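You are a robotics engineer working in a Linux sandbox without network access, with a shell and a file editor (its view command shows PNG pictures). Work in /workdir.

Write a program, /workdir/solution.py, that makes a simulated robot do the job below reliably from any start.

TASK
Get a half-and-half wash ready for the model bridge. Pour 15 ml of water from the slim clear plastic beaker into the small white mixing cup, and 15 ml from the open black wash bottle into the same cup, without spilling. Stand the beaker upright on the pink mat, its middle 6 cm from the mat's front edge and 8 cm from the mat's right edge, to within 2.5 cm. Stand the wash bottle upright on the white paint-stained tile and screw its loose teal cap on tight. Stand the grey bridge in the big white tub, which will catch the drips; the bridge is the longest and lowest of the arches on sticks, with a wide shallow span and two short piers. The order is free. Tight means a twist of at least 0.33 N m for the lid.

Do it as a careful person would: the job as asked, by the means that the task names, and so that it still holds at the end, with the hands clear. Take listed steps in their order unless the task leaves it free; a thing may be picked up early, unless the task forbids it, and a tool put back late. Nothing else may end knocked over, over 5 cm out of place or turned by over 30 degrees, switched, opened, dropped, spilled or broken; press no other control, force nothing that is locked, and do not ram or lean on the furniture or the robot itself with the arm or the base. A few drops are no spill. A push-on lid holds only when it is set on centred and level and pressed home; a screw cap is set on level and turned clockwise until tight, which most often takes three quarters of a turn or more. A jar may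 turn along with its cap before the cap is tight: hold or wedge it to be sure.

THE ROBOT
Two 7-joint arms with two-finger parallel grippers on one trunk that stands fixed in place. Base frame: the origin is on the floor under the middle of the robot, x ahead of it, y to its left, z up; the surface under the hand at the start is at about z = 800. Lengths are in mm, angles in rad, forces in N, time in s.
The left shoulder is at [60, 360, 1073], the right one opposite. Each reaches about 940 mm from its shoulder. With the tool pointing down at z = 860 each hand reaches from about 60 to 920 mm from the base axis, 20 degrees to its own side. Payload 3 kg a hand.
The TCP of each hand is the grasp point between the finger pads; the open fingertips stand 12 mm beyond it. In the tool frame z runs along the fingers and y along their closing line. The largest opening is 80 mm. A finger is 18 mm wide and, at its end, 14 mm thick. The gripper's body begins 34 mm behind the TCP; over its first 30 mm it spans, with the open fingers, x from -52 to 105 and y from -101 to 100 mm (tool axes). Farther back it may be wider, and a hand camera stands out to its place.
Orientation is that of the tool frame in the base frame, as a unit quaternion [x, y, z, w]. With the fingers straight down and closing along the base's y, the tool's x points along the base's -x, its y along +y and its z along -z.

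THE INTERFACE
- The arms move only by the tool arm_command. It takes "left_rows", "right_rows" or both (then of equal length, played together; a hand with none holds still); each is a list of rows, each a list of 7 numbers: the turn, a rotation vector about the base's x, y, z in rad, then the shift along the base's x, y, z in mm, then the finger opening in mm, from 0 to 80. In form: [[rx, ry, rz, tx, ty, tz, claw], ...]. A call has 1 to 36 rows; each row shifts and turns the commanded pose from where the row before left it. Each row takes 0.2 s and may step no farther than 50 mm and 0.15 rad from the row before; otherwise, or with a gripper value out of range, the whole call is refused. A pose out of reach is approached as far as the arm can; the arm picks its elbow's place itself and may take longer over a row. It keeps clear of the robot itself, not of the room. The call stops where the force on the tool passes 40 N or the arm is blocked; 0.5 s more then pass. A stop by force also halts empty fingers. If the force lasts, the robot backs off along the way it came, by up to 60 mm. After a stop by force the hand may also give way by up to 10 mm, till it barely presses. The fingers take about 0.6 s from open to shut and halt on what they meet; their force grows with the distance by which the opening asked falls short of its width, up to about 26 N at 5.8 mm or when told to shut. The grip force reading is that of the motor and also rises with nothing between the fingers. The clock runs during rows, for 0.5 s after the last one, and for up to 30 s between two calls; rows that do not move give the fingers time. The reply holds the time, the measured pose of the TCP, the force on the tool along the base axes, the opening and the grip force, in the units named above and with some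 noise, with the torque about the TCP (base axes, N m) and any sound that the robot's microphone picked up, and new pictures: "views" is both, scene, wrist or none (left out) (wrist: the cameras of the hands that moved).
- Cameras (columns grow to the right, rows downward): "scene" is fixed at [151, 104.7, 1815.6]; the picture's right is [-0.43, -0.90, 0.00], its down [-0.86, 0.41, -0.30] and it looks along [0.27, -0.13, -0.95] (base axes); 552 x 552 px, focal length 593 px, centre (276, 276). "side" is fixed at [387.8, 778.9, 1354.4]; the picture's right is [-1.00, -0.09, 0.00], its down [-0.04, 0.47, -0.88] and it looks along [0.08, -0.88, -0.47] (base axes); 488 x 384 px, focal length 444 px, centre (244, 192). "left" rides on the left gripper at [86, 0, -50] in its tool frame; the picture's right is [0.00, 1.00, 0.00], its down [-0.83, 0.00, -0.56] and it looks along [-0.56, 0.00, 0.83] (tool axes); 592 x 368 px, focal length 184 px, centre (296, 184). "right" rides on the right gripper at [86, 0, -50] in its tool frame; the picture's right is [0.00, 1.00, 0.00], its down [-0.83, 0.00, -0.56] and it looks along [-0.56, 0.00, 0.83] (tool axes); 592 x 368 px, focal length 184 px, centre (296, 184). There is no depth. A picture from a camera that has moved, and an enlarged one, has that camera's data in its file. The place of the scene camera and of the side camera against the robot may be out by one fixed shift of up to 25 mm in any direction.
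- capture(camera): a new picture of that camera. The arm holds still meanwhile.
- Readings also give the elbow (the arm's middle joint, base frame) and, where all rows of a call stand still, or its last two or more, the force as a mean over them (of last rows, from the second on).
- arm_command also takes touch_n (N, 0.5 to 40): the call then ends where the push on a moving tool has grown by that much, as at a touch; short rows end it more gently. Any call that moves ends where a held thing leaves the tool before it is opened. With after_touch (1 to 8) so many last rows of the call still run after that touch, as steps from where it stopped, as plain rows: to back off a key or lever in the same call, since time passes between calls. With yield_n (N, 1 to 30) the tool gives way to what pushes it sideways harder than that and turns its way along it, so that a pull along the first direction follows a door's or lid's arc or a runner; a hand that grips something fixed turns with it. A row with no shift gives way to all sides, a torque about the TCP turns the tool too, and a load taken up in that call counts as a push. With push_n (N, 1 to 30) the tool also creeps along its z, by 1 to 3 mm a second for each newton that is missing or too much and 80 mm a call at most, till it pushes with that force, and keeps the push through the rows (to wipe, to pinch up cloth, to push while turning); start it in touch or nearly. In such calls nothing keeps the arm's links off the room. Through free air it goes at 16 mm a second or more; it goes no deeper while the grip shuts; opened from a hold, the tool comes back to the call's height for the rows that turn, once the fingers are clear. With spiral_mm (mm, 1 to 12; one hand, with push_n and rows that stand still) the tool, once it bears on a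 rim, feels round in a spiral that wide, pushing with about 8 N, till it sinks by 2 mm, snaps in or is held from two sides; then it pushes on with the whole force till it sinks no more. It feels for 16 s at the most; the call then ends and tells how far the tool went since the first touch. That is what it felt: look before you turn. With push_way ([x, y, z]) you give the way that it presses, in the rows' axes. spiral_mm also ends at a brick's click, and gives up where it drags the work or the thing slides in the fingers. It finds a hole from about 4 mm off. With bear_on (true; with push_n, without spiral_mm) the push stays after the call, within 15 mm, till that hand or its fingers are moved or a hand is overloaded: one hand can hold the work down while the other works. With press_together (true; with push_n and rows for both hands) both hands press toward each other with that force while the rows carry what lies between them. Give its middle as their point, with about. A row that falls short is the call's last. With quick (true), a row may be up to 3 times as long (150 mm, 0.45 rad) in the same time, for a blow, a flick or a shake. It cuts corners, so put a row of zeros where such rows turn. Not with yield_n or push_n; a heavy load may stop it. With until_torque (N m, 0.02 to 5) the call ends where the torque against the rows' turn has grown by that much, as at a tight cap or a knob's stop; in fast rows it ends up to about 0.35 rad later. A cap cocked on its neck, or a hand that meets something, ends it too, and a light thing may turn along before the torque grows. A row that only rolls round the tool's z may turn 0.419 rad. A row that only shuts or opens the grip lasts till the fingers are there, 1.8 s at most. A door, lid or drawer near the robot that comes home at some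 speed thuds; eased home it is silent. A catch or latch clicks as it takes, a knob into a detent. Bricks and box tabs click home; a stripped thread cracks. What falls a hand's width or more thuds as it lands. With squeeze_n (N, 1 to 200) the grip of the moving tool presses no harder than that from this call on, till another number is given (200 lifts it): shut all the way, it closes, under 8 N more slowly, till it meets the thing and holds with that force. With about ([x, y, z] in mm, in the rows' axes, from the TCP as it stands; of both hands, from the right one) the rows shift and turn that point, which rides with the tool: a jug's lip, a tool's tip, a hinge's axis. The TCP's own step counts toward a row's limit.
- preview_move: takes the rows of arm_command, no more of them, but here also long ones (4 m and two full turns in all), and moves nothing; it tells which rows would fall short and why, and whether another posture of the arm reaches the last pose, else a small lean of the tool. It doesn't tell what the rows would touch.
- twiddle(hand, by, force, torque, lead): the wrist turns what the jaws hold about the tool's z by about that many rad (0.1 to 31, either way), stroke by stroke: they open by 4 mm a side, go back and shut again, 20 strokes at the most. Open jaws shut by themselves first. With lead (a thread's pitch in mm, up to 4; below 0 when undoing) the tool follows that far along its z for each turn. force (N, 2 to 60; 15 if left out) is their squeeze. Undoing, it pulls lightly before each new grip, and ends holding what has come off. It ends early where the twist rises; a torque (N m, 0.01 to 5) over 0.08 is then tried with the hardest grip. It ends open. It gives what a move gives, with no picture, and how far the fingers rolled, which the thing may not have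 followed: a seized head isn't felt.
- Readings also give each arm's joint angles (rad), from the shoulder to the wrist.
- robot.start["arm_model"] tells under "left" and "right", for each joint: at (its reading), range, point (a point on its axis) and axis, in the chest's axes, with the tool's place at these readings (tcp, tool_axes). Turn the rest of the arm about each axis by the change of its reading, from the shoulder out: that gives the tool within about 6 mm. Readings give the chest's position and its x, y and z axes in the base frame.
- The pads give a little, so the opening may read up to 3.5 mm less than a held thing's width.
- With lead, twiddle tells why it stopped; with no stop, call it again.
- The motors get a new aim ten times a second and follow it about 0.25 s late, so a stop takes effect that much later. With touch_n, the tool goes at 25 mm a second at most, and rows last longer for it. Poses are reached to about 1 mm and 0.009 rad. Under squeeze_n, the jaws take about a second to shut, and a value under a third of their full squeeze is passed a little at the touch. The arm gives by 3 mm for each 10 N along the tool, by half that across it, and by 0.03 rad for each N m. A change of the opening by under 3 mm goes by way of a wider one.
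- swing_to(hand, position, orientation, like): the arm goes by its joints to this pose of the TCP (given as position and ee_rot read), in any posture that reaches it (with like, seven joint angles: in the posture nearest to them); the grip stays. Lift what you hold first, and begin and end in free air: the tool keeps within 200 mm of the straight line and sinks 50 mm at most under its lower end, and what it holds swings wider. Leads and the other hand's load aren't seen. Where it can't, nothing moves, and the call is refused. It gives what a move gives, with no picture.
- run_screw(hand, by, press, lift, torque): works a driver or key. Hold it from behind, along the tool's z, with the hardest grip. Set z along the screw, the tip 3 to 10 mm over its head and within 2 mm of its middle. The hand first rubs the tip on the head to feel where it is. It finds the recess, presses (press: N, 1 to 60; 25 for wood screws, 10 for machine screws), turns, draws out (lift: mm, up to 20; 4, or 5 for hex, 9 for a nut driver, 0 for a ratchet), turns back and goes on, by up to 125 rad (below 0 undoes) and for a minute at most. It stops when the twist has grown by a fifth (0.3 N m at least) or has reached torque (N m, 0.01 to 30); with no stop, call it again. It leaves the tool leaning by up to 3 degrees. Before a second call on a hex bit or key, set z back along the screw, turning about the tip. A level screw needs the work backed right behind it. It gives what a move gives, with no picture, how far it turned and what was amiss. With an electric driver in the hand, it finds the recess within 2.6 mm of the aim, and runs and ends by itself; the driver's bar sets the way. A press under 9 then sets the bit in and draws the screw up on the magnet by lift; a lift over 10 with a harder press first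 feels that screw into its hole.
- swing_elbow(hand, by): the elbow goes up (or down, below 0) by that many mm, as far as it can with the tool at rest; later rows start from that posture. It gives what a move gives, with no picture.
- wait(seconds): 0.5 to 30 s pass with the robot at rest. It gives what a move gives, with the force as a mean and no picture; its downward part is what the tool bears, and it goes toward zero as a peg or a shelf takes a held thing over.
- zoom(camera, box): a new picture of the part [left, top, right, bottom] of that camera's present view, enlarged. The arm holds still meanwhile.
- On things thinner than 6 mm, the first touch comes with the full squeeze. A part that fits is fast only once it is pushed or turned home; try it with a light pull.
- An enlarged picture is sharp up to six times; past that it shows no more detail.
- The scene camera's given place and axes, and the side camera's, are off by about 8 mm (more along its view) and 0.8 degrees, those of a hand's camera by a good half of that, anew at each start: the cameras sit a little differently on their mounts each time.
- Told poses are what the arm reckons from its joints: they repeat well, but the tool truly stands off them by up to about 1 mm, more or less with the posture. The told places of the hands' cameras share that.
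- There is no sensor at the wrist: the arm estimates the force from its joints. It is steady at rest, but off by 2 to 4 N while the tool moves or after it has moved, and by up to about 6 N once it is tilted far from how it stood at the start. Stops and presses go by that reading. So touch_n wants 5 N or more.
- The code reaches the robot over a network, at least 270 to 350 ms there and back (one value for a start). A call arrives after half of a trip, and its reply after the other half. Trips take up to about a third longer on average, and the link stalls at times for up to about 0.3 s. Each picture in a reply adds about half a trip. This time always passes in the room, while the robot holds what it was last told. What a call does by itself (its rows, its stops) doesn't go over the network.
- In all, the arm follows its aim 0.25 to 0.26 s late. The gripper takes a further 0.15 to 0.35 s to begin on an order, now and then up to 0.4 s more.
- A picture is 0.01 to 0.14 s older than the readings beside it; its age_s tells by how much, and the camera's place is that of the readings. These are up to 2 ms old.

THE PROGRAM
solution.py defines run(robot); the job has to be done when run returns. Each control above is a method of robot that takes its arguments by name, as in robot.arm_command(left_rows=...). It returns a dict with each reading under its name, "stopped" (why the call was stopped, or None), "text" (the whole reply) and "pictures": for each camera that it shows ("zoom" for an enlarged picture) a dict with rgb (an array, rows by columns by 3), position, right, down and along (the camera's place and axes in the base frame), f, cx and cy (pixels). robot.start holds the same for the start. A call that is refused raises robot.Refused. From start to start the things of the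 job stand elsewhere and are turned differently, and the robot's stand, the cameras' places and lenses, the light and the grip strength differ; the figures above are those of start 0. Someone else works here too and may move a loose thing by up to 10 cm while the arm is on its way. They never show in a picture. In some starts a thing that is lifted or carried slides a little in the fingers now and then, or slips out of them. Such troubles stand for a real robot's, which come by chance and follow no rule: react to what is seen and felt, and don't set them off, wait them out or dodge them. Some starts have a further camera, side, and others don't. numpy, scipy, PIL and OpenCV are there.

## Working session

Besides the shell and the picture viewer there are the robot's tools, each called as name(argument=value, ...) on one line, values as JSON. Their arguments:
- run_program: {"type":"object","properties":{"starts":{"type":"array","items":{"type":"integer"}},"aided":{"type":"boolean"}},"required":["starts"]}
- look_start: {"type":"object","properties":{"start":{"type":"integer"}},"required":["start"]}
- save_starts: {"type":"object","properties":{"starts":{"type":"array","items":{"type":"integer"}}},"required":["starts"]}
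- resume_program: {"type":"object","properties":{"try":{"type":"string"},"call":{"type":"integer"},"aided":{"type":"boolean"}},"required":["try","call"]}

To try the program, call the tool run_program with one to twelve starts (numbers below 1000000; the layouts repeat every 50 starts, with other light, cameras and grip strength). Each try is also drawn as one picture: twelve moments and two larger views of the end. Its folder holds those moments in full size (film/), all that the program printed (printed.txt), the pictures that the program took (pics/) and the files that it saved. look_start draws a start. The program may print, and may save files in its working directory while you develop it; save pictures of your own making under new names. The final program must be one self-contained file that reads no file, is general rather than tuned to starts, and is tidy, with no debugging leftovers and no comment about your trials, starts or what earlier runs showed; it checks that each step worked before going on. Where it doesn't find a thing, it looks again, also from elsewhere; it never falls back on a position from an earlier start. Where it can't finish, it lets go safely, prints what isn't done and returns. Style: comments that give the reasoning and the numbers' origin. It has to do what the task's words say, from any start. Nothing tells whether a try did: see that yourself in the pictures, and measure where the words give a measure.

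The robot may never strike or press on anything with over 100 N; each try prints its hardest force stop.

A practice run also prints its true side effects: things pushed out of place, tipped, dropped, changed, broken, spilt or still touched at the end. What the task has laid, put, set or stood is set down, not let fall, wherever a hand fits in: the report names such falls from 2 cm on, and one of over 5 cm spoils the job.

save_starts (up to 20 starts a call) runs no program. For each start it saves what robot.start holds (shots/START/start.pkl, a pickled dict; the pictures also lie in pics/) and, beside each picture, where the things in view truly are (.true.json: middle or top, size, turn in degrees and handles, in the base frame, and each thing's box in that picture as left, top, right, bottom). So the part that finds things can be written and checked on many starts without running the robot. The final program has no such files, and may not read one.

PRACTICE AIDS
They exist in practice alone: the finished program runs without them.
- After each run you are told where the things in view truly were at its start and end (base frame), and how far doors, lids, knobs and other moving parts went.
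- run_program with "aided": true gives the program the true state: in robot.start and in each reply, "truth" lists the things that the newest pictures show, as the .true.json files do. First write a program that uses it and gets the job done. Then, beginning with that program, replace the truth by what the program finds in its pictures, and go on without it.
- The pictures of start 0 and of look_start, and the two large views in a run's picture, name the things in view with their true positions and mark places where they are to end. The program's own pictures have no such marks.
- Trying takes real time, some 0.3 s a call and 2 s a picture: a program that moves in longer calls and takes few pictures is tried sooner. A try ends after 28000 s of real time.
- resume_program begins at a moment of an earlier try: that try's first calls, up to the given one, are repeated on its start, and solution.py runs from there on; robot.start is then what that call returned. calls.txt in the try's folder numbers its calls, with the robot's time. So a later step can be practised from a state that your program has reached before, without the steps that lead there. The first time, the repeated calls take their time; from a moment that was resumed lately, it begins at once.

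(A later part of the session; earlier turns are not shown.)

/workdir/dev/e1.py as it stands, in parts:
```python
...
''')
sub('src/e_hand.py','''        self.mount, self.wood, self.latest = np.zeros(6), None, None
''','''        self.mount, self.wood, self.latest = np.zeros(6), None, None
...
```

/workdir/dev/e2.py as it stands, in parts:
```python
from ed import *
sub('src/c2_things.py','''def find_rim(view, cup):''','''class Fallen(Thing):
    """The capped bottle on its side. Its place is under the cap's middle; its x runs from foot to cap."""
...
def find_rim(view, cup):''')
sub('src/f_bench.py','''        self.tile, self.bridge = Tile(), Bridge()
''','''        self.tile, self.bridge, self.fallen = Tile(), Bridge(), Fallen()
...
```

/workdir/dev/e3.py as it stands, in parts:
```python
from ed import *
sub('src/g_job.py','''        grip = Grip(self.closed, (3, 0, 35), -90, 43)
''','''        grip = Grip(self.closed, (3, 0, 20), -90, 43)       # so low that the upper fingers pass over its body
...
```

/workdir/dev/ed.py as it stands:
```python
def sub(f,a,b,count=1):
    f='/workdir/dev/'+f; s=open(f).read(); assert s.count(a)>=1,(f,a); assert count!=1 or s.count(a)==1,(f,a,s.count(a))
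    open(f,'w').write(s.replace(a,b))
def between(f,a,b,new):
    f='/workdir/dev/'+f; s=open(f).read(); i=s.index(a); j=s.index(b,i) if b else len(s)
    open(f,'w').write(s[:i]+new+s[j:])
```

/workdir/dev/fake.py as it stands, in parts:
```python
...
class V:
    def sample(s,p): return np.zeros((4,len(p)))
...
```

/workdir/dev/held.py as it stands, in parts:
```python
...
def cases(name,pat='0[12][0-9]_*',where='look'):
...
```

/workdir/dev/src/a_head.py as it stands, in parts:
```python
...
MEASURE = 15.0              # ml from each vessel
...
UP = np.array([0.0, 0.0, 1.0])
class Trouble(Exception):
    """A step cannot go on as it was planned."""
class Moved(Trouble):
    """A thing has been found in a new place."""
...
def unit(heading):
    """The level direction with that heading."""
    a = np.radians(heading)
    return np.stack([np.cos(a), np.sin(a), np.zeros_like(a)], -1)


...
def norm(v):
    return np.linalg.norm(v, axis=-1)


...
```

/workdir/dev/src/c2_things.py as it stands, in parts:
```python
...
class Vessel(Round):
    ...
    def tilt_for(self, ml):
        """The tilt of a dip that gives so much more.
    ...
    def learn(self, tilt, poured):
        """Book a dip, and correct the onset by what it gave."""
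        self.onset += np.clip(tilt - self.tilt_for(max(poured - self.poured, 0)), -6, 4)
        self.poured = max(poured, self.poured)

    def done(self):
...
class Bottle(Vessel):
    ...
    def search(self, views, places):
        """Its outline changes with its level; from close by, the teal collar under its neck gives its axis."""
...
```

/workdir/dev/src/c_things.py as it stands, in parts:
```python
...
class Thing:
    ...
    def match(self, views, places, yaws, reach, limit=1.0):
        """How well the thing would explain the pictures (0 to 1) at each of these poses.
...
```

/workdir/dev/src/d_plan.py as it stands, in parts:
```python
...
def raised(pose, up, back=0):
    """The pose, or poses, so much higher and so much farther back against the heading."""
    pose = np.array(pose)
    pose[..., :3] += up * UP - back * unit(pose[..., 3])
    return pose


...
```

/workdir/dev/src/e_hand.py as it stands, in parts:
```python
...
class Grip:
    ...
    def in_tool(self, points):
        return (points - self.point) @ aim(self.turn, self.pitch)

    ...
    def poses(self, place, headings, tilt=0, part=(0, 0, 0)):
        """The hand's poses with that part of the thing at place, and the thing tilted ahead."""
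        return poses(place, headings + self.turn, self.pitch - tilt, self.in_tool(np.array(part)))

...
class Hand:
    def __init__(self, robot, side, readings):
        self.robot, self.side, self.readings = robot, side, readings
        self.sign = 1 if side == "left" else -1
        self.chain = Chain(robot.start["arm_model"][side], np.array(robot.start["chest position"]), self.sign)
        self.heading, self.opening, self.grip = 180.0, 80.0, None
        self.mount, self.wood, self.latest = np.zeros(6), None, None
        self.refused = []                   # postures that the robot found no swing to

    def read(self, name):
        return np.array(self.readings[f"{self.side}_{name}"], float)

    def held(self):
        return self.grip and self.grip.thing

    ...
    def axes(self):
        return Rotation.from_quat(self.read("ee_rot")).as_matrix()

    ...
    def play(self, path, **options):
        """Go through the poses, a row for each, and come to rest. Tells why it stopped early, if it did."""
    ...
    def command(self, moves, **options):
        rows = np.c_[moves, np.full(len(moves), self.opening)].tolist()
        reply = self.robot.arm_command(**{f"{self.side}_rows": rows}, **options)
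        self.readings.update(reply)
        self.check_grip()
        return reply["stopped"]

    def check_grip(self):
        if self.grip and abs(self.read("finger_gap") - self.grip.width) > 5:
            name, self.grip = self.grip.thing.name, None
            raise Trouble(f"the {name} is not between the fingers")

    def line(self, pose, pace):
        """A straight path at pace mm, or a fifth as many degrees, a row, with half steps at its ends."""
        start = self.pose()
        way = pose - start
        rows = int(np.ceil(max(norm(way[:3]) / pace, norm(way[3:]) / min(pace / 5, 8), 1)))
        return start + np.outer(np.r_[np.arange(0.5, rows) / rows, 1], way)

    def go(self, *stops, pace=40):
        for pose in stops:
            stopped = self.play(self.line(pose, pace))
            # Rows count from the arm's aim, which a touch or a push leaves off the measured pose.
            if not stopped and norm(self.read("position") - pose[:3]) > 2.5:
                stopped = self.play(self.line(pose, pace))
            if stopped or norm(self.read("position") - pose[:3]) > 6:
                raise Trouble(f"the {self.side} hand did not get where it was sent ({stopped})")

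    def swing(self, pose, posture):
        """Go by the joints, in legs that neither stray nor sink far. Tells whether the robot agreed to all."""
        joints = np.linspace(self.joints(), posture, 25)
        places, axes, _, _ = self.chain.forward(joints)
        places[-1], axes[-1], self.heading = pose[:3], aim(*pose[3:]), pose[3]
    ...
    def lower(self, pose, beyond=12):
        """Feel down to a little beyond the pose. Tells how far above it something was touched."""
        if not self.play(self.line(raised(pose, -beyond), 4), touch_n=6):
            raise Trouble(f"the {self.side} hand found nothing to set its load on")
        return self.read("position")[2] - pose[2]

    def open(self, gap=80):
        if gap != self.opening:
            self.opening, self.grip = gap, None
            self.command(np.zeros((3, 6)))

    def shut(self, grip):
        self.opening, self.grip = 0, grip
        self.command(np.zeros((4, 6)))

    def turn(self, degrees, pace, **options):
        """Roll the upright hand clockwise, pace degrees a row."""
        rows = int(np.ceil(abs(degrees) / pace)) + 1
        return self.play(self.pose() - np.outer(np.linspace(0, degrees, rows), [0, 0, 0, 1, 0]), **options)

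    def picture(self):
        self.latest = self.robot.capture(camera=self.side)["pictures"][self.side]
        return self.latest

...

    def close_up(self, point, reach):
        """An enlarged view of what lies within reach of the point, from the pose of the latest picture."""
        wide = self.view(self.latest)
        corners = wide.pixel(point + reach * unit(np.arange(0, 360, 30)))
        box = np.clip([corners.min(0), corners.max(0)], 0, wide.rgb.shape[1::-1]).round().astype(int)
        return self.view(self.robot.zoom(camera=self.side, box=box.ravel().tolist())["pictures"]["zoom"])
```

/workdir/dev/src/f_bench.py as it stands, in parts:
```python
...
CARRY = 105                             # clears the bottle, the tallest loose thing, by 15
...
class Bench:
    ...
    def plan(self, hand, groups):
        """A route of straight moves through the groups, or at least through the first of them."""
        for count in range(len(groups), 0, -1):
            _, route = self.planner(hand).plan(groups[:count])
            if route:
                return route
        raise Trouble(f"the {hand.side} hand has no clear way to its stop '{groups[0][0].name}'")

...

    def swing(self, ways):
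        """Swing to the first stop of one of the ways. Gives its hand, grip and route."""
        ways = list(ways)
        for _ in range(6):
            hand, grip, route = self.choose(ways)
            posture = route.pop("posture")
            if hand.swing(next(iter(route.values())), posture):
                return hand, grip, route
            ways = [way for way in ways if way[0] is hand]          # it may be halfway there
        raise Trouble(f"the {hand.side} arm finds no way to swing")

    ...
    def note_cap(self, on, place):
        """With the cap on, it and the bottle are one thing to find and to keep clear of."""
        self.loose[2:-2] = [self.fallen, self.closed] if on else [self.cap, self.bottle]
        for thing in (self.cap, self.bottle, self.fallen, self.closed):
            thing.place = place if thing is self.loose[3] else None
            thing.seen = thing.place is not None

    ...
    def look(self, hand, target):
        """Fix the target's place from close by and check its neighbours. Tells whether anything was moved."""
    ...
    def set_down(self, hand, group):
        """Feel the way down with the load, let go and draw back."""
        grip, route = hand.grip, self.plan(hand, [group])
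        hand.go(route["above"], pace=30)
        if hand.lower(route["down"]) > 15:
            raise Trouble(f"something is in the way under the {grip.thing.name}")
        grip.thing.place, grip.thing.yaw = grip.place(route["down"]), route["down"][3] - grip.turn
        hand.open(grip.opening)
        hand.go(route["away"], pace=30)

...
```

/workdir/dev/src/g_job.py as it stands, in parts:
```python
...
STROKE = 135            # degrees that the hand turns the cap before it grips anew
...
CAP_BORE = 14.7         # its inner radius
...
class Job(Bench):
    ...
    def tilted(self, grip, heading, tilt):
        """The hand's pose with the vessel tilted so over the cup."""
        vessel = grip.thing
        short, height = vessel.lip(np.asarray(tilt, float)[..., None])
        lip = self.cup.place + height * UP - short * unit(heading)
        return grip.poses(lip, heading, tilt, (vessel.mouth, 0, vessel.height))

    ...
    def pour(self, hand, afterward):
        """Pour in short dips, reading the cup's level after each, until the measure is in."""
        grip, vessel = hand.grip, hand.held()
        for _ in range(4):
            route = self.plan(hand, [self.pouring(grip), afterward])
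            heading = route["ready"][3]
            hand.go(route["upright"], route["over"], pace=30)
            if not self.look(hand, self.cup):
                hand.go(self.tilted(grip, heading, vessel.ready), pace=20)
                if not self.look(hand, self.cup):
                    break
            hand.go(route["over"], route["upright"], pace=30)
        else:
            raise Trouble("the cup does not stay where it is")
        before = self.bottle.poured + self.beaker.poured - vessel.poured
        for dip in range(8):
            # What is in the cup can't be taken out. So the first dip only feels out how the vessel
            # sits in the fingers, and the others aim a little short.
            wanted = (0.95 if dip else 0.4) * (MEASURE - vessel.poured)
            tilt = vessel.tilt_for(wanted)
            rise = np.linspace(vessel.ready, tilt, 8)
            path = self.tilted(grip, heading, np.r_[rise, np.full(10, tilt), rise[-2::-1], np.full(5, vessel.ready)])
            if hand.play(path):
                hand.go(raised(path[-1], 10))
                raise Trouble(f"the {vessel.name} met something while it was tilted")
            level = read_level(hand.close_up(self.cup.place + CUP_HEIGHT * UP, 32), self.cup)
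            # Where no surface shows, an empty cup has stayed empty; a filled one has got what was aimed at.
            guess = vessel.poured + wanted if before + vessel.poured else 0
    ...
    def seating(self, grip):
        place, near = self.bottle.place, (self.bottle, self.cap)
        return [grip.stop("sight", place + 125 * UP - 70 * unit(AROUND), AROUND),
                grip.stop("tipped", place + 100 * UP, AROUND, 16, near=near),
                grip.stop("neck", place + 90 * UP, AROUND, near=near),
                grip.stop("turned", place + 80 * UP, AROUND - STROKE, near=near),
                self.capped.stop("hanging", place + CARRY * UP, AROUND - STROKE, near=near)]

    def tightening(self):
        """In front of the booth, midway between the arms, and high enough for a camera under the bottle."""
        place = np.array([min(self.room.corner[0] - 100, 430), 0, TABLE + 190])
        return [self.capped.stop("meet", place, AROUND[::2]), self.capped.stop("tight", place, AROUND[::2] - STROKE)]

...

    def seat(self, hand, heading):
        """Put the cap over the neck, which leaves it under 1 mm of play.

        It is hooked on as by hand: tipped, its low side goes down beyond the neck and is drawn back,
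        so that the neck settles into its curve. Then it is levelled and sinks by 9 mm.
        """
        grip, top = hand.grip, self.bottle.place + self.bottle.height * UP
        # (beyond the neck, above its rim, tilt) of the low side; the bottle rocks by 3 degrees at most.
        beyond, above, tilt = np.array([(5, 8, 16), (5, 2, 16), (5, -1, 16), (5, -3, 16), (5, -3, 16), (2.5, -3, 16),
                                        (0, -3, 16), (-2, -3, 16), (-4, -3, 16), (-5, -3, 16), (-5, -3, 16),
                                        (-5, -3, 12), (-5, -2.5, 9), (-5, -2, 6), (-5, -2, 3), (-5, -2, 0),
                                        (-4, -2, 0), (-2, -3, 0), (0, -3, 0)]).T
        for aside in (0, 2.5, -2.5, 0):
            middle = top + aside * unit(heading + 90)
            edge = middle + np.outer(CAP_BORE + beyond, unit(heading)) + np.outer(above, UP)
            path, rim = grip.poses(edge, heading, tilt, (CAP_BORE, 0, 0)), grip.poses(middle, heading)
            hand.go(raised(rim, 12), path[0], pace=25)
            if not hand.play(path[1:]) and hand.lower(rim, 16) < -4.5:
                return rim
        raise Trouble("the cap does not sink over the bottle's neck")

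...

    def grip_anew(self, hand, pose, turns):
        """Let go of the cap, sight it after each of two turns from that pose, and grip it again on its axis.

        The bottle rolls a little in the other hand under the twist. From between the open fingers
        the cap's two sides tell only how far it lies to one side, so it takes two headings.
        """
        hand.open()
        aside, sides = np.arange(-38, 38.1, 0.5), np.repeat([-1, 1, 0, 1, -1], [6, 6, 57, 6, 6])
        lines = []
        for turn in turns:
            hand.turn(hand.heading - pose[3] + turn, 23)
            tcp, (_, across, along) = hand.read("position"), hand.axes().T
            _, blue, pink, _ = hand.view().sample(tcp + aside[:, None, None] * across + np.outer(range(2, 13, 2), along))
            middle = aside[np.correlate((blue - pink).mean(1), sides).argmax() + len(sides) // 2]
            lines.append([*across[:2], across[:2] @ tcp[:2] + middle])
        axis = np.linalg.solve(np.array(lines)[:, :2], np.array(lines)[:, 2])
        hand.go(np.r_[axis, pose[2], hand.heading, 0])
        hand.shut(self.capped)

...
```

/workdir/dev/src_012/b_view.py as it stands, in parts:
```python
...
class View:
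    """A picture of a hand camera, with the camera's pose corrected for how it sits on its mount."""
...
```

```bash
cd /workdir/dev; sed -n 20,200p wrap.py | cut -c1-260; echo ------; cat build.py; echo -----; cat dips.py; echo ----; cat t_fallen.py; cat ed.py; cat held.py
```

```text
        f=getattr(s._r,name)
        def call(**kw):
            fr=_sys._getframe(1); st=[]
            while fr and fr.f_code.co_name not in('attempt','run'): st.append(fr.f_code.co_name); fr=fr.f_back
            r=f(**kw); s.n+=1; s.upd(r); J=s.job
            h=kw.get('hand') or kw.get('camera') or ('left' if 'left_rows' in kw else 'right'); H=J.hands[h=='right']
            o=[s.n,'/'.join([x for x in st[::-1] if x not in('play','command','view')][-3:]),h[0],r.get('time') or '']
            if h+'_position' in r and name not in('capture','zoom'):
                o+=[r[h+'_position'],'q',np.round(r[h+'_joint angles'],2).tolist(),'F',r[h+'_force'],'T',r['left_ft_torque'][2],r['right_ft_torque'][2],'g',r[h+'_finger_gap'],r[h+'_grip_force'],(r['stopped'] or '').replace('the force on the tool changed by as 
                o+=[l for l in r['text'].split('\n') if 'sound' in l or 'hear' in l]
            for c,P in (r.get('pictures') or {}).items():
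                _pk.dump(dict(P,truth=dict(s.truth),new=list(s.new),side=h,mount=H.mount,wood=H.wood,where=st[::-1],state={k:v for k,v in H.readings.items() if k not in('pictures','arm_model','truth')},
                    known={t.name:(t.place,t.yaw) for t in J.loose+[J.bridge]},corner=J.room and J.room.corner,grip=H.grip and (H.grip.thing.name,H.grip.point,H.grip.pitch,H.grip.turn,H.grip.load)),open('p%03d.pkl'%s.n,'wb'))
                for n,x in s.new.items():
                    if H.grip and _NAMES.get(n)==H.grip.thing.name.split()[-1]:
                        p=H.pose(); g=H.grip
                        o+=['HELD',aim(g.turn,g.pitch)@((x['centre']-p[:3])@H.axes()-g.in_tool(np.array(_MID[g.thing.name]))),'tilt %s/%.0f'%(x.get('tilt'),g.pitch-p[4])]
                        if n in s.chg: s.chg.remove(n)
            o+=['%s%s%s/%s'%(_NAMES[n].upper(),np.int32(s.new[n]['centre']),s.new[n].get('yaw'),s.new[n].get('tilt')) for n in s.chg]
            print(*o,file=s.log,flush=True)
            return r
        return call
_init=Job.__init__
def _i(self,robot):
    robot.job=self; _init(self,robot)
    if STATE:
        for n,v in STATE['things'].items(): vars(getattr(self,n)).update({k:v[k] for k in('place','yaw','seen','poured','stood') if k in v})
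        if self.bottle.poured: self.cup.blue,self.cup.dark=STATE['things']['cup']['blue'],STATE['things']['cup']['dark']
        every=self.loose+[self.closed,self.fallen,self.bridge]
        self.loose=[t for n in STATE['loose'] for t in every if t.name==n]; self.tight=STATE['tight']
        self.room=Room(STATE['corner'],every); self.calibrated=True; self.surveys=1
        for h,v in zip(self.hands,STATE['hands']): vars(h).update(v)
Job.__init__=_i
_search=Thing.search
def _s(self,views,places):
    p,y,m=_search(self,views,places); t=[x for n,x in _R.truth.items() if _NAMES.get(n)==self.name.split()[-1]]
    print('    search',self.name,len(views),len(places),p,'%.0f %.2f'%(y,m),'err',(p-t[0]['centre'])[:2] if t and p is not None else '',file=_R.log,flush=True); return p,y,m
Thing.search=_s
_plan=Planner.plan
def _p(self,groups,swing=False):
    t=_time.process_time(); c,r=_plan(self,groups,swing)
    print('    plan',self.hand.side,[g[0].name for g in groups],'%.0f %.1fs'%(c,_time.process_time()-t),r and [r[g[0].name][3:].round().tolist() for g in groups],file=_R.log,flush=True); return c,r
Planner.plan=_p
def _save(job):
    _pk.dump(dict(n=_R.n,things={n:vars(getattr(job,n)) for n in [*_NAMES.values(),'closed']},loose=[t.name for t in job.loose],corner=job.room and job.room.corner,tight=job.tight,model=_R.start['arm_model'],
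        hands=[dict(mount=h.mount,wood=h.wood,heading=h.heading,opening=h.opening) for h in job.hands]),open('state%03d.pkl'%_R.n,'wb'))
_survey=Job.survey
def survey(job):
    _survey(job); _save(job)
    if job.surveys==1: _side(job,[job.beaker],'0')
Job.survey=survey
def _side(job,things,tag):
    P=_R.start.get('pictures',{}).get('side')
    for t in things if P else ():
        if t.place is None: continue
        d=np.array([P[k] for k in('right','down','along')])@(t.place+t.height/2*UP-P['position'])
        u=np.array([P['cx'],P['cy']])+P['f']*d[:2]/d[2]
        try: Z=_R._r.zoom(camera='side',box=[int(u[0]-40),int(u[1]-40),int(u[0]+40),int(u[1]+40)])['pictures']['zoom']
        except _R.Refused: continue
        _R.n+=1; _pk.dump(dict(Z,place=t.place),open('z_%s%s.pkl'%(t.name,tag),'wb'))
_attempt=attempt
def _a(job,step):
    if step.__name__ in SKIP: return True
    r=_attempt(job,step)
    if step.__name__=='pour_water': _side(job,[job.beaker],'1')
    _save(job); print('--',step.__name__,_R.n,job.hands[0].readings['time'],file=_R.log); return r
attempt=_a
_learn=Vessel.learn
def _l(self,tilt,poured): print('%s %.1f:%.1f'%(self.name[:2],tilt,poured),end=' | '); _learn(self,tilt,poured)
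Vessel.learn=_l
_rl=read_level
def read_level(v,c):
    r=_rl(v,c)
    if r is None: print('NONE',end=' ')
    return r
SKIP=(); STATE=None
_run=run
def run(robot):
    global _R
    _R=_Rec(robot); _run(_R)
------
import glob,sys
def source(): return ''.join(open(f).read() for f in sorted(glob.glob('/workdir/dev/src/*.py'),key=lambda f:f.replace('c2_','cz')))
if __name__=='__main__':
    s=source()+''.join(open('/workdir/dev/'+f).read() for f in sys.argv[1:])
    open('/workdir/solution.py','w').write(s); print(s.count('\n'),'lines')
-----
import glob,re,numpy as np
from scipy.optimize import least_squares
np.set_printoptions(precision=2,suppress=True,linewidth=200)
D={'bo':[],'be':[]}
for d in sorted(glob.glob('../runs/02[0-9]_*')+glob.glob('../runs/0[3-9]*')):
    t=open(d+'/printed.txt').read()
    for k in D:
        s=[(float(a),float(b)) for a,b in re.findall(k+r' ([\d.]+):([-\d.]+)',t)]
        if len(s)>1 and not(k=='be' and d[-3:] in('181','188')): D[k].append((d[-3:],np.array(s)))
for k,L in D.items():
    print(k)
    X=np.array([[s[1,0]-s[0,0],s[0,1],s[1,1]] for _,s in L])
    A=np.c_[np.ones(len(X)),X[:,:2]]; 
    print(' first, dtilt, second:',sorted([(a[1],round(a[0],1),a[2]) for a in X.tolist()]))
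    R=[]
    for n,s in L:
        for i in range(2,len(s)): R.append((round(s[i,0]-s[:i,0].max(),1),round(s[i,1]-s[i-1,1],1),i))
    print(' later (tilt over max so far, gain, index):',[(float(a),float(b),c) for a,b,c in sorted(R)])
----
def _run(robot):
    job=Job(robot); job.note_cap(True,job.bottle.place); job.recover(); job.survey(); print(attempt(job,job.close_bottle))
def sub(f,a,b,count=1):
    f='/workdir/dev/'+f; s=open(f).read(); assert s.count(a)>=1,(f,a); assert count!=1 or s.count(a)==1,(f,a,s.count(a))
    open(f,'w').write(s.replace(a,b))
def between(f,a,b,new):
    f='/workdir/dev/'+f; s=open(f).read(); i=s.index(a); j=s.index(b,i) if b else len(s)
    open(f,'w').write(s[:i]+new+s[j:])
import pickle,glob,sys,re
from build import source
exec(source())
np.set_printoptions(precision=2,suppress=True,linewidth=200)
def cases(name,pat='0[12][0-9]_*',where='look'):
    for d in sorted(glob.glob('../runs/'+pat)):
        try: L=open(d+'/log.txt').readlines()
        except OSError: continue
        for l in L:
            if 'HELD' in l and 'picture' in l:
                n=int(l.split()[0])
                try: P=pickle.load(open(d+'/p%03d.pkl'%n,'rb'))
                except OSError: continue
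                if not P.get('grip') or P['grip'][0]!=name: continue
                s=P['side']; v=View(P,P['mount'],P['wood'],P['state'][s+'_finger_gap'])
                p=np.array(P['state'][s+'_position']); M=Rotation.from_quat(P['state'][s+'_ee_rot']).as_matrix()
                _,pt,pitch,turn,_=P['grip']
                m=re.search(r'HELD \[([^]]*)\] tilt (\S+)/(\S+)',l)
                yield d[-3:]+'/%03d'%n,v,(lambda x,p=p,M=M,pt=pt,A=aim(turn,pitch):p+(x-pt)@A@M.T),np.array(m[1].split(),float),float(m[2])-abs(float(m[3])),pitch
if __name__=='__main__':
    rows=[];tags=[]
    for name,r,h in (('beaker',27.5,72),('bottle',14,90)):
        ims=[]
        for tag,v,W,true,dt,pitch in list(cases(name,'024*'))[::2]:
            rr=np.arange(.5,1.5,.01)[:,None,None]*r; a=unit(np.arange(0,360,2))
            L,B,K,F=v.sample(W(rr*a+h*UP))
            ims.append(np.vstack([cv2.applyColorMap(np.uint8(np.clip(x,0,1)*255),cv2.COLORMAP_TURBO) for x in ((L-2.5)/3,(B+.1)/(.7 if name=='beaker' else 1.4))])); tags.append(tag)
        rows+=ims
    from mont import mont
    mont(rows,10,'../v/c.png',1,tags)
```

```bash
cd /workdir/dev; cp -r src src_bak24; python3 dips.py; for d in ../runs/024*; do echo $d $(head -c 300 $d/printed.txt | tr '\n' ' '); done
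```

```text
bo
 first, dtilt, second: [(2.2, 6.6, 12.0), (3.5, 5.6, 15.6), (5.7, 4.2, 14.8), (5.9, 4.1, 13.2), (6.1, 3.9, 14.6), (6.3, 3.8, 13.4), (6.3, 3.8, 13.6), (6.3, 3.8, 14.2), (6.4, 3.7, 13.6), (6.4, 3.7, 13.6), (6.4, 3.7, 14.3), (6.4, 3.7, 14.5), (6.6, 3.6, 12.8), (6.8, 3.5, 13.0), (6.8, 3.5, 13.0), (6.8, 3.5, 13.0), (6.8, 3.5, 13.2), (7.0, 3.4, 13.8), (7.4, 3.1, 14.2), (7.6, 3.0, 13.2)]
 later (tilt over max so far, gain, index): [(-0.8, 0.0, 2), (-0.7, 0.5, 2), (-0.7, 1.6, 2), (-0.7, 2.3, 2), (-0.5, 1.4, 2), (-0.4, 2.2, 2), (-0.3, 1.1, 2), (-0.2, -0.3, 2), (-0.1, 0.8, 2), (-0.1, 1.4, 2), (-0.1, 1.4, 2), (0.1, 2.2, 2), (0.2, 2.4, 2), (0.7, 1.2, 3), (1.1, 2.3, 3), (2.1, 4.7, 3)]
be
 first, dtilt, second: [(3.7, 5.8, 13.8), (3.8, 5.7, 13.7), (4.0, 5.6, 15.0), (4.3, 5.4, 13.3), (4.4, 5.3, 13.1), (4.5, 5.2, 14.2), (4.5, 5.3, 14.0), (4.9, 5.0, 13.4), (5.1, 4.8, 15.6), (5.2, 4.8, 12.7), (5.2, 4.8, 13.2), (5.4, 4.6, 15.3), (5.5, 4.5, 11.9), (5.6, 4.5, 14.0), (6.3, 4.0, 11.6), (6.7, 3.7, 12.5), (6.8, 3.7, 13.7), (8.0, 2.9, 11.4)]
 later (tilt over max so far, gain, index): [(-1.3, 0.0, 2), (-1.2, 0.0, 2), (-1.2, 0.5, 2), (-1.0, 2.7, 2), (-0.7, 0.2, 2), (-0.6, -0.3, 2), (-0.6, 0.7, 2), (-0.5, 1.5, 2), (-0.5, 1.5, 2), (-0.1, 2.5, 2), (0.4, 0.9, 2), (0.4, 1.0, 3), (0.4, 1.8, 3), (0.5, 2.3, 3), (0.7, 2.5, 2), (1.0, 1.8, 3), (1.1, 3.0, 2), (1.6, 3.0, 2), (1.7, 4.1, 3)]
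../runs/024_start180 bo 71.7:7.0 | bo 75.1:13.8 | bo 74.3:13.8 | bo 76.2:16.1 | be 51.4:4.5 | be 56.6:14.2 |
../runs/024_start181 bo 71.7:7.6 | bo 74.7:13.2 | bo 74.5:12.9 | bo 76.8:17.6 | be 51.4:8.9 | be 53.7:11.2 | be 55.7:12.7 | be 56.9:10.8 | be 59.7:10.8 | be 62.5:11.0 | be 65.3:11.0 | be 68.1:13.3 | Trouble: only 13 ml came out of the beaker Giving up: something is in the way under the beaker Not done: pour 15 ml of wat
../runs/024_start182 bo 71.7:3.5 | bo 77.3:15.6 | be 51.4:8.0 | be 54.3:11.4 | be 55.9:14.4 |
../runs/024_start183 bo 71.7:6.3 | bo 75.5:13.6 | bo 74.8:15.2 | be 51.4:6.8 | be 55.1:13.7 | be 54.4:13.9 | be 55.5:15.7 |
../runs/024_start184 bo 71.7:2.2 | bo 78.3:12.0 | bo 78.5:14.4 | be 51.4:4.4 | be 56.7:13.1 | be 56.2:14.6 |
../runs/024_start187 bo 71.7:7.4 | bo 74.8:14.2 | be 51.4:5.1 | be 56.2:15.6 |
../runs/024_start188 bo 71.7:6.4 | bo 75.4:13.6 | bo 74.7:14.1 | be 51.4:0.8 | be 59.6:13.2 | be 58.8:13.4 | be 60.3:15.1 |
../runs/024_start189 bo 71.7:6.6 | bo 75.3:12.8 | bo 75.4:15.0 | be 51.4:5.6 | be 55.9:14.0 | be 54.7:14.0 | be 56.4:16.3 |
../runs/024_start190 bo 71.7:6.4 | bo 75.4:14.3 | be 51.4:5.2 | be 56.2:13.2 | be 55.7:14.7 |
../runs/024_start192 bo 71.7:6.4 | bo 75.4:13.6 | bo 74.7:15.9 | be 51.4:5.4 | be 56.0:15.3 | Trouble: the cap does not sink over the bottle's neck Giving up: something is in the way under the cap Not done: cap the bottle and stand it on the tile Not done: stand the bridge in the tub
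```

```bash
cd /workdir/dev; cat > st.py <<'E'
import glob,re,sys,numpy as np
big=[]
for d in sorted(glob.glob('../runs/'+sys.argv[1])):
    try: L=open(d+'/log.txt').readlines()
    except OSError: continue
    z=lambda l: float(re.search(r'\[([^]]*)\] q',l)[1].split(',')[2])
    lo=[z(l) for l in L if 'seat/lower' in l]; tu=[z(l) for l in L if 'start_thread/turn' in l]
    F=[(round(float(np.linalg.norm(eval(re.search(r' F (\[[^]]*\])',l)[1]))),1),l.split()[0],l.split()[1]) for l in L if re.match(r'\d+ \S*/go ',l)]
    print(d[-12:],lo,tu,sorted(F)[::-1][:2])
E
python3 st.py '02[014]*'
```

```text
020_start156 [] [] [(5.9, '34', 'pour_water/pour/go'), (5.0, '33', 'fetch/take/go')]
020_start164 [] [] [(4.9, '27', 'fetch/take/go'), (4.8, '48', 'pour_water/pour/go')]
020_start165 [] [] [(4.8, '33', 'fetch/take/go'), (4.1, '31', 'fetch/take/go')]
021_start169 [894.8] [893.2, 891.1, 890.6] [(5.8, '113', 'close_bottle/tighten/go'), (5.3, '171', 'stand_bridge/go')]
021_start170 [895.1] [893.7, 893.0, 892.3] [(3.9, '57', 'fetch/take/go'), (3.6, '28', 'fetch/take/go')]
021_start171 [894.8] [893.4, 891.7, 891.4] [(9.4, '124', 'close_bottle/tighten/go'), (8.6, '114', 'close_bottle/tighten/go')]
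021_start173 [894.2] [892.8, 891.2, 890.5] [(3.0, '85', 'fetch/take/go'), (3.0, '62', 'fetch/take/go')]
021_start174 [895.4] [894.1, 893.7, 892.9] [(5.3, '207', 'draw_bridge_out/take/go'), (4.8, '117', 'pour_wash/set_down/go')]
021_start175 [894.3] [893.1, 891.7, 891.0] [(6.7, '28', 'fetch/take/go'), (5.9, '30', 'fetch/take/go')]
021_start176 [895.3] [893.9, 892.6, 891.3] [(4.8, '125', 'close_bottle/tighten/go'), (4.4, '114', 'close_bottle/tighten/go')]
021_start177 [905.6, 906.2, 906.0, 897.5] [896.3, 895.4, 894.7] [(3.8, '137', 'close_bottle/go'), (3.5, '87', 'fetch/take/go')]
021_start178 [894.4] [893.2, 891.6, 891.1] [(3.3, '209', 'stand_bridge/draw_bridge_out/go'), (2.8, '78', 'pour_water/set_down/go')]
021_start179 [894.5] [893.2, 891.5, 891.2] [(5.4, '53', 'fetch/take/go'), (5.4, '28', 'fetch/take/go')]
024_start180 [895.5] [893.7] [(3.9, '104', 'close_bottle/tighten/go'), (3.7, '59', 'fetch/take/go')]
024_start181 [] [] [(33.9, '67', 'pour_water/pour/go'), (27.9, '66', 'pour_water/pour/go')]
024_start182 [895.2] [893.7] [(5.1, '173', 'stand_bridge/take/go'), (4.1, '160', 'draw_bridge_out/take/go')]
024_start183 [894.7] [893.5] [(5.3, '129', 'close_bottle/tighten/go'), (4.8, '57', 'fetch/take/go')]
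024_start184 [895.1] [893.6] [(4.3, '162', 'stand_bridge/take/go'), (4.1, '151', 'draw_bridge_out/take/go')]
024_start187 [894.6] [893.1] [(6.6, '35', 'pour_wash/pour/go'), (6.2, '59', 'pour_water/pour/go')]
024_start188 [897.3] [895.7] [(3.7, '61', 'pour_water/pour/go'), (3.7, '131', 'close_bottle/tighten/go')]
024_start189 [894.8] [893.4] [(4.5, '34', 'pour_wash/pour/go'), (4.4, '75', 'pour_water/pour/go')]
024_start190 [895.3] [894.0] [(7.2, '76', 'pour_water/set_down/go'), (6.8, '73', 'pour_water/set_down/go')]
024_start192 [909.3, 909.3, 900.1, 900.3] [] [(6.3, '60', 'fetch/take/go'), (5.8, '58', 'fetch/take/go')]
```

```bash
cd /workdir/dev; cat > e8.py <<'E'
from ed import *
f='src/e_hand.py'
sub(f,'''self.heading, self.opening, self.grip = 180.0, 80.0, None
''','''self.heading, self.opening, self.grip, self.width = 180.0, 80.0, None, 0.0
''')
between(f,'    def check_grip(self):','    def line(','''    def check_grip(self):
        """The fingers' gap tells if the load has slipped out, or has slid to where it is thinner."""
        gap = self.read("finger_gap")
        if self.grip and abs(gap - self.width) > 5:
            name, self.width = self.grip.thing.name, gap
            if gap < 5:
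                self.grip = None
            raise Trouble(f"the {name} has slipped {'in' if self.grip else 'out of'} the fingers")

''')
between(f,'    def go(self','    def swing(','''    def go(self, *stops, pace=40):
        """Straight moves through free air, where the force reads 10 N at most."""
        for pose in stops:
            # Rows count from the arm's aim, which a touch or a push leaves off the measured pose.
            for allowed in (2.5, 6):
                if self.play(self.line(pose, pace)) or norm(self.read("force")) > 16:
                    raise Trouble(f"the {self.side} hand met something on its way")
                if norm(self.read("position") - pose[:3]) < allowed:
                    break
            else:
                raise Trouble(f"the {self.side} hand did not get where it was sent")

''')
between(f,'    def shut(self','    def turn(','''    def shut(self, grip):
        self.opening = 0
        self.command(np.zeros((4, 6)))
        if abs(self.read("finger_gap") - grip.width) > 5:
            raise Trouble(f"the {grip.thing.name} is not between the fingers")
        self.grip, self.width = grip, grip.width

''')
sub(f,'''    def close_up(self''','''    def check_mouth(self):
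        """A vessel that has slid far shows the bench, in the latest picture, where its mouth should be."""
        vessel = self.held()
        mouth = self.grip.in_tool(0.88 * vessel.mouth * unit(np.arange(0, 360, 10)) + vessel.height * UP)
        view = View(self.latest, self.mount, self.wood, self.width)
        _, blue, _, free = view.sample(self.read("position") + mouth @ self.axes().T)
        if free @ (blue < 0.07) > 0.5 * free.sum():
            raise Moved(f"the {vessel.name} has slid in the fingers")

    def close_up(self''')
sub('src/f_bench.py','''        if hand.lower(route["down"]) > 15:
''','''        if hand.lower(route["down"]) > 35:          # more than it can have slid in the fingers
''')
f='src/g_job.py'
between(f,'    def seat(self','    def grip_anew(','''    def seat(self, hand, middle, heading):
        """Put the cap over the neck, which leaves it under 1 mm of play. Tells how far above the rim it stops.

        It is hooked on as by hand: tipped, its low side goes down beyond the neck and is drawn back,
        so that the neck settles into its curve. Then it is levelled and sinks by 9 mm.
        """
        # (beyond the neck, above its rim, tilt) of the low side; the bottle rocks by 3 degrees at most.
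        beyond, above, tilt = np.array([(5, 8, 16), (5, 2, 16), (5, -1, 16), (5, -3, 16), (5, -3, 16), (2.5, -3, 16),
                                        (0, -3, 16), (-2, -3, 16), (-4, -3, 16), (-5, -3, 16), (-5, -3, 16),
                                        (-5, -3, 12), (-5, -2.5, 9), (-5, -2, 6), (-5, -2, 3), (-5, -2, 0),
                                        (-4, -2, 0), (-2, -3, 0), (0, -3, 0)]).T
        edge = middle + np.outer(CAP_BORE + beyond, unit(heading)) + np.outer(above, UP)
        path, rim = hand.grip.poses(edge, heading, tilt, (CAP_BORE, 0, 0)), hand.grip.poses(middle, heading)
        hand.go(raised(rim, 15), path[0], pace=25)
        if hand.play(path[1:]):
            raise Trouble("the cap jammed on the bottle's neck")
        return hand.lower(rim, 20)

    def start_thread(self, hand):
        """Set the cap on and give it one stroke, after which the bottle hangs by it."""
        grip, sag = hand.grip, 0
        for aside in (0, 0, 2.5, -2.5, 0):
            route = self.plan(hand, [self.seating(grip), self.tightening()])
            hand.go(route["sight"])
            if self.look(hand, self.bottle):
                continue
            place, heading = self.bottle.place, route["neck"][3]
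            stop = self.seat(hand, place + (self.bottle.height + sag) * UP + aside * unit(heading + 90), heading)
            self.note_cap(True, place)
            hand.grip = self.capped
            hand.turn(STROKE, 17, push_n=8)             # the push also keeps the bottle from turning along
            slide = (self.capped.place(hand.pose()) - place)[2]
            hand.go(raised(hand.pose(), 20), pace=8)
            foot = place + 21 * unit(hand.heading + np.arange(-40, 41, 10)) + 4 * UP
            if np.median(hand.view().sample(foot)[1]) < 0.25:       # bare bench where its foot stood
                if abs(slide) > 4:
                    raise Moved("the cap has slid in the fingers")
                hand.go(raised(hand.pose(), CARRY - 20), pace=20)
                return
            self.note_cap(False, place)
            hand.grip = grip
            hand.go(raised(hand.pose(), 25))
            sag += stop + 1                 # it stood on the rim, and the arm gives by 1 mm at a touch
        raise Trouble("the cap does not take the thread")

''')
sub(f,'''            if not self.look(hand, self.cup):
                hand.go(self.tilted(''','''            if not self.look(hand, self.cup):
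                hand.check_mouth()
                hand.go(self.tilted(''')
sub(f,'''        for dip in range(8):
            # What is in the cup can't be taken out. So the first dip only feels out how the vessel
            # sits in the fingers, and the others aim a little short.
            wanted = (0.95 if dip else 0.4) * (MEASURE - vessel.poured)
''','''        for dip in range(9):
            hand.check_mouth()
            # What is in the cup can't be taken out, so the first dip only feels out how the vessel sits.
            wanted = (1 if dip else 0.4) * (MEASURE - vessel.poured)
''')
sub(f,'''        before = self.bottle.poured + self.beaker.poured - vessel.poured
''','''        before = self.bottle.poured + self.beaker.poured - vessel.poured
        if vessel.poured:
            vessel.onset -= 3               # what was learnt in an earlier grip may not hold for this one
''')
sub('src/c2_things.py','''        """Book a dip, and correct the onset by what it gave."""
        self.onset += np.clip(tilt - self.tilt_for(max(poured - self.poured, 0)), -6, 4)
        self.poured = max(poured, self.poured)
''','''        """Book a dip, and correct the onset by what it gave, but not by more than the rest of the measure allows."""
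        poured = max(poured, self.poured)
        most = np.clip((MEASURE + 1 - poured) / self.rate, 0, 4)
        self.onset += np.clip(tilt - self.tilt_for(poured - self.poured), -6, most)
        self.poured = poured
''')
E
python3 e8.py; cat > held4.py <<'E'
from held import *
for name,r,h in (('beaker',27.5,72),('bottle',14,90)):
    o=[]
    for tag,v,W,true,dt,pitch in cases(name,'0[12][0-9]_*'):
        _,b,_,fr=v.sample(W(0.88*r*unit(np.arange(0,360,10))+h*UP))
        o.append((round(float(fr@(b<0.07)/max(fr.sum(),1)),2),round(float(fr.sum())),tag))
    print(name,len(o),sorted(o)[::-1][:6],min(x[1] for x in o))
E
python3 held4.py; ls ../runs/024_start181/state* ../runs/024_start192/state*; grep -n "^--" ../runs/024_start192/log.txt
```

```text
beaker 74 [(1.0, 7, '181/068'), (1.0, 7, '181/065'), (0.0, 19, '164/066'), (0.0, 19, '164/064'), (0.0, 19, '164/038'), (0.0, 19, '164/036')] 7
bottle 71 [(0.27, 19, '111/035'), (0.25, 20, '179/037'), (0.0, 22, '182/039'), (0.0, 21, '182/037'), (0.0, 21, '169/037'), (0.0, 21, '169/035')] 7
../runs/024_start181/state024.pkl
../runs/024_start181/state054.pkl
../runs/024_start192/state024.pkl
../runs/024_start192/state052.pkl
../runs/024_start192/state078.pkl
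72:-- pour_wash 52 124.3
111:-- pour_water 78 187.8
112:-- stand_beaker 78 187.8
```

```bash
cd /workdir/dev; cat > e9.py <<'E'
from ed import *
f='src/e_hand.py'
sub(f,'shows the bench, in the latest picture, where its mouth should be','shows the bench where its mouth should be')
sub(f,'view = View(self.latest, self.mount, self.wood, self.width)','view = View(self.picture(), self.mount, self.wood, self.width)')
E
python3 e9.py; python3 build.py wrap.py; python3 -c "
import ast;ast.parse(open('/workdir/solution.py').read())"
```

```text
1697 lines
```

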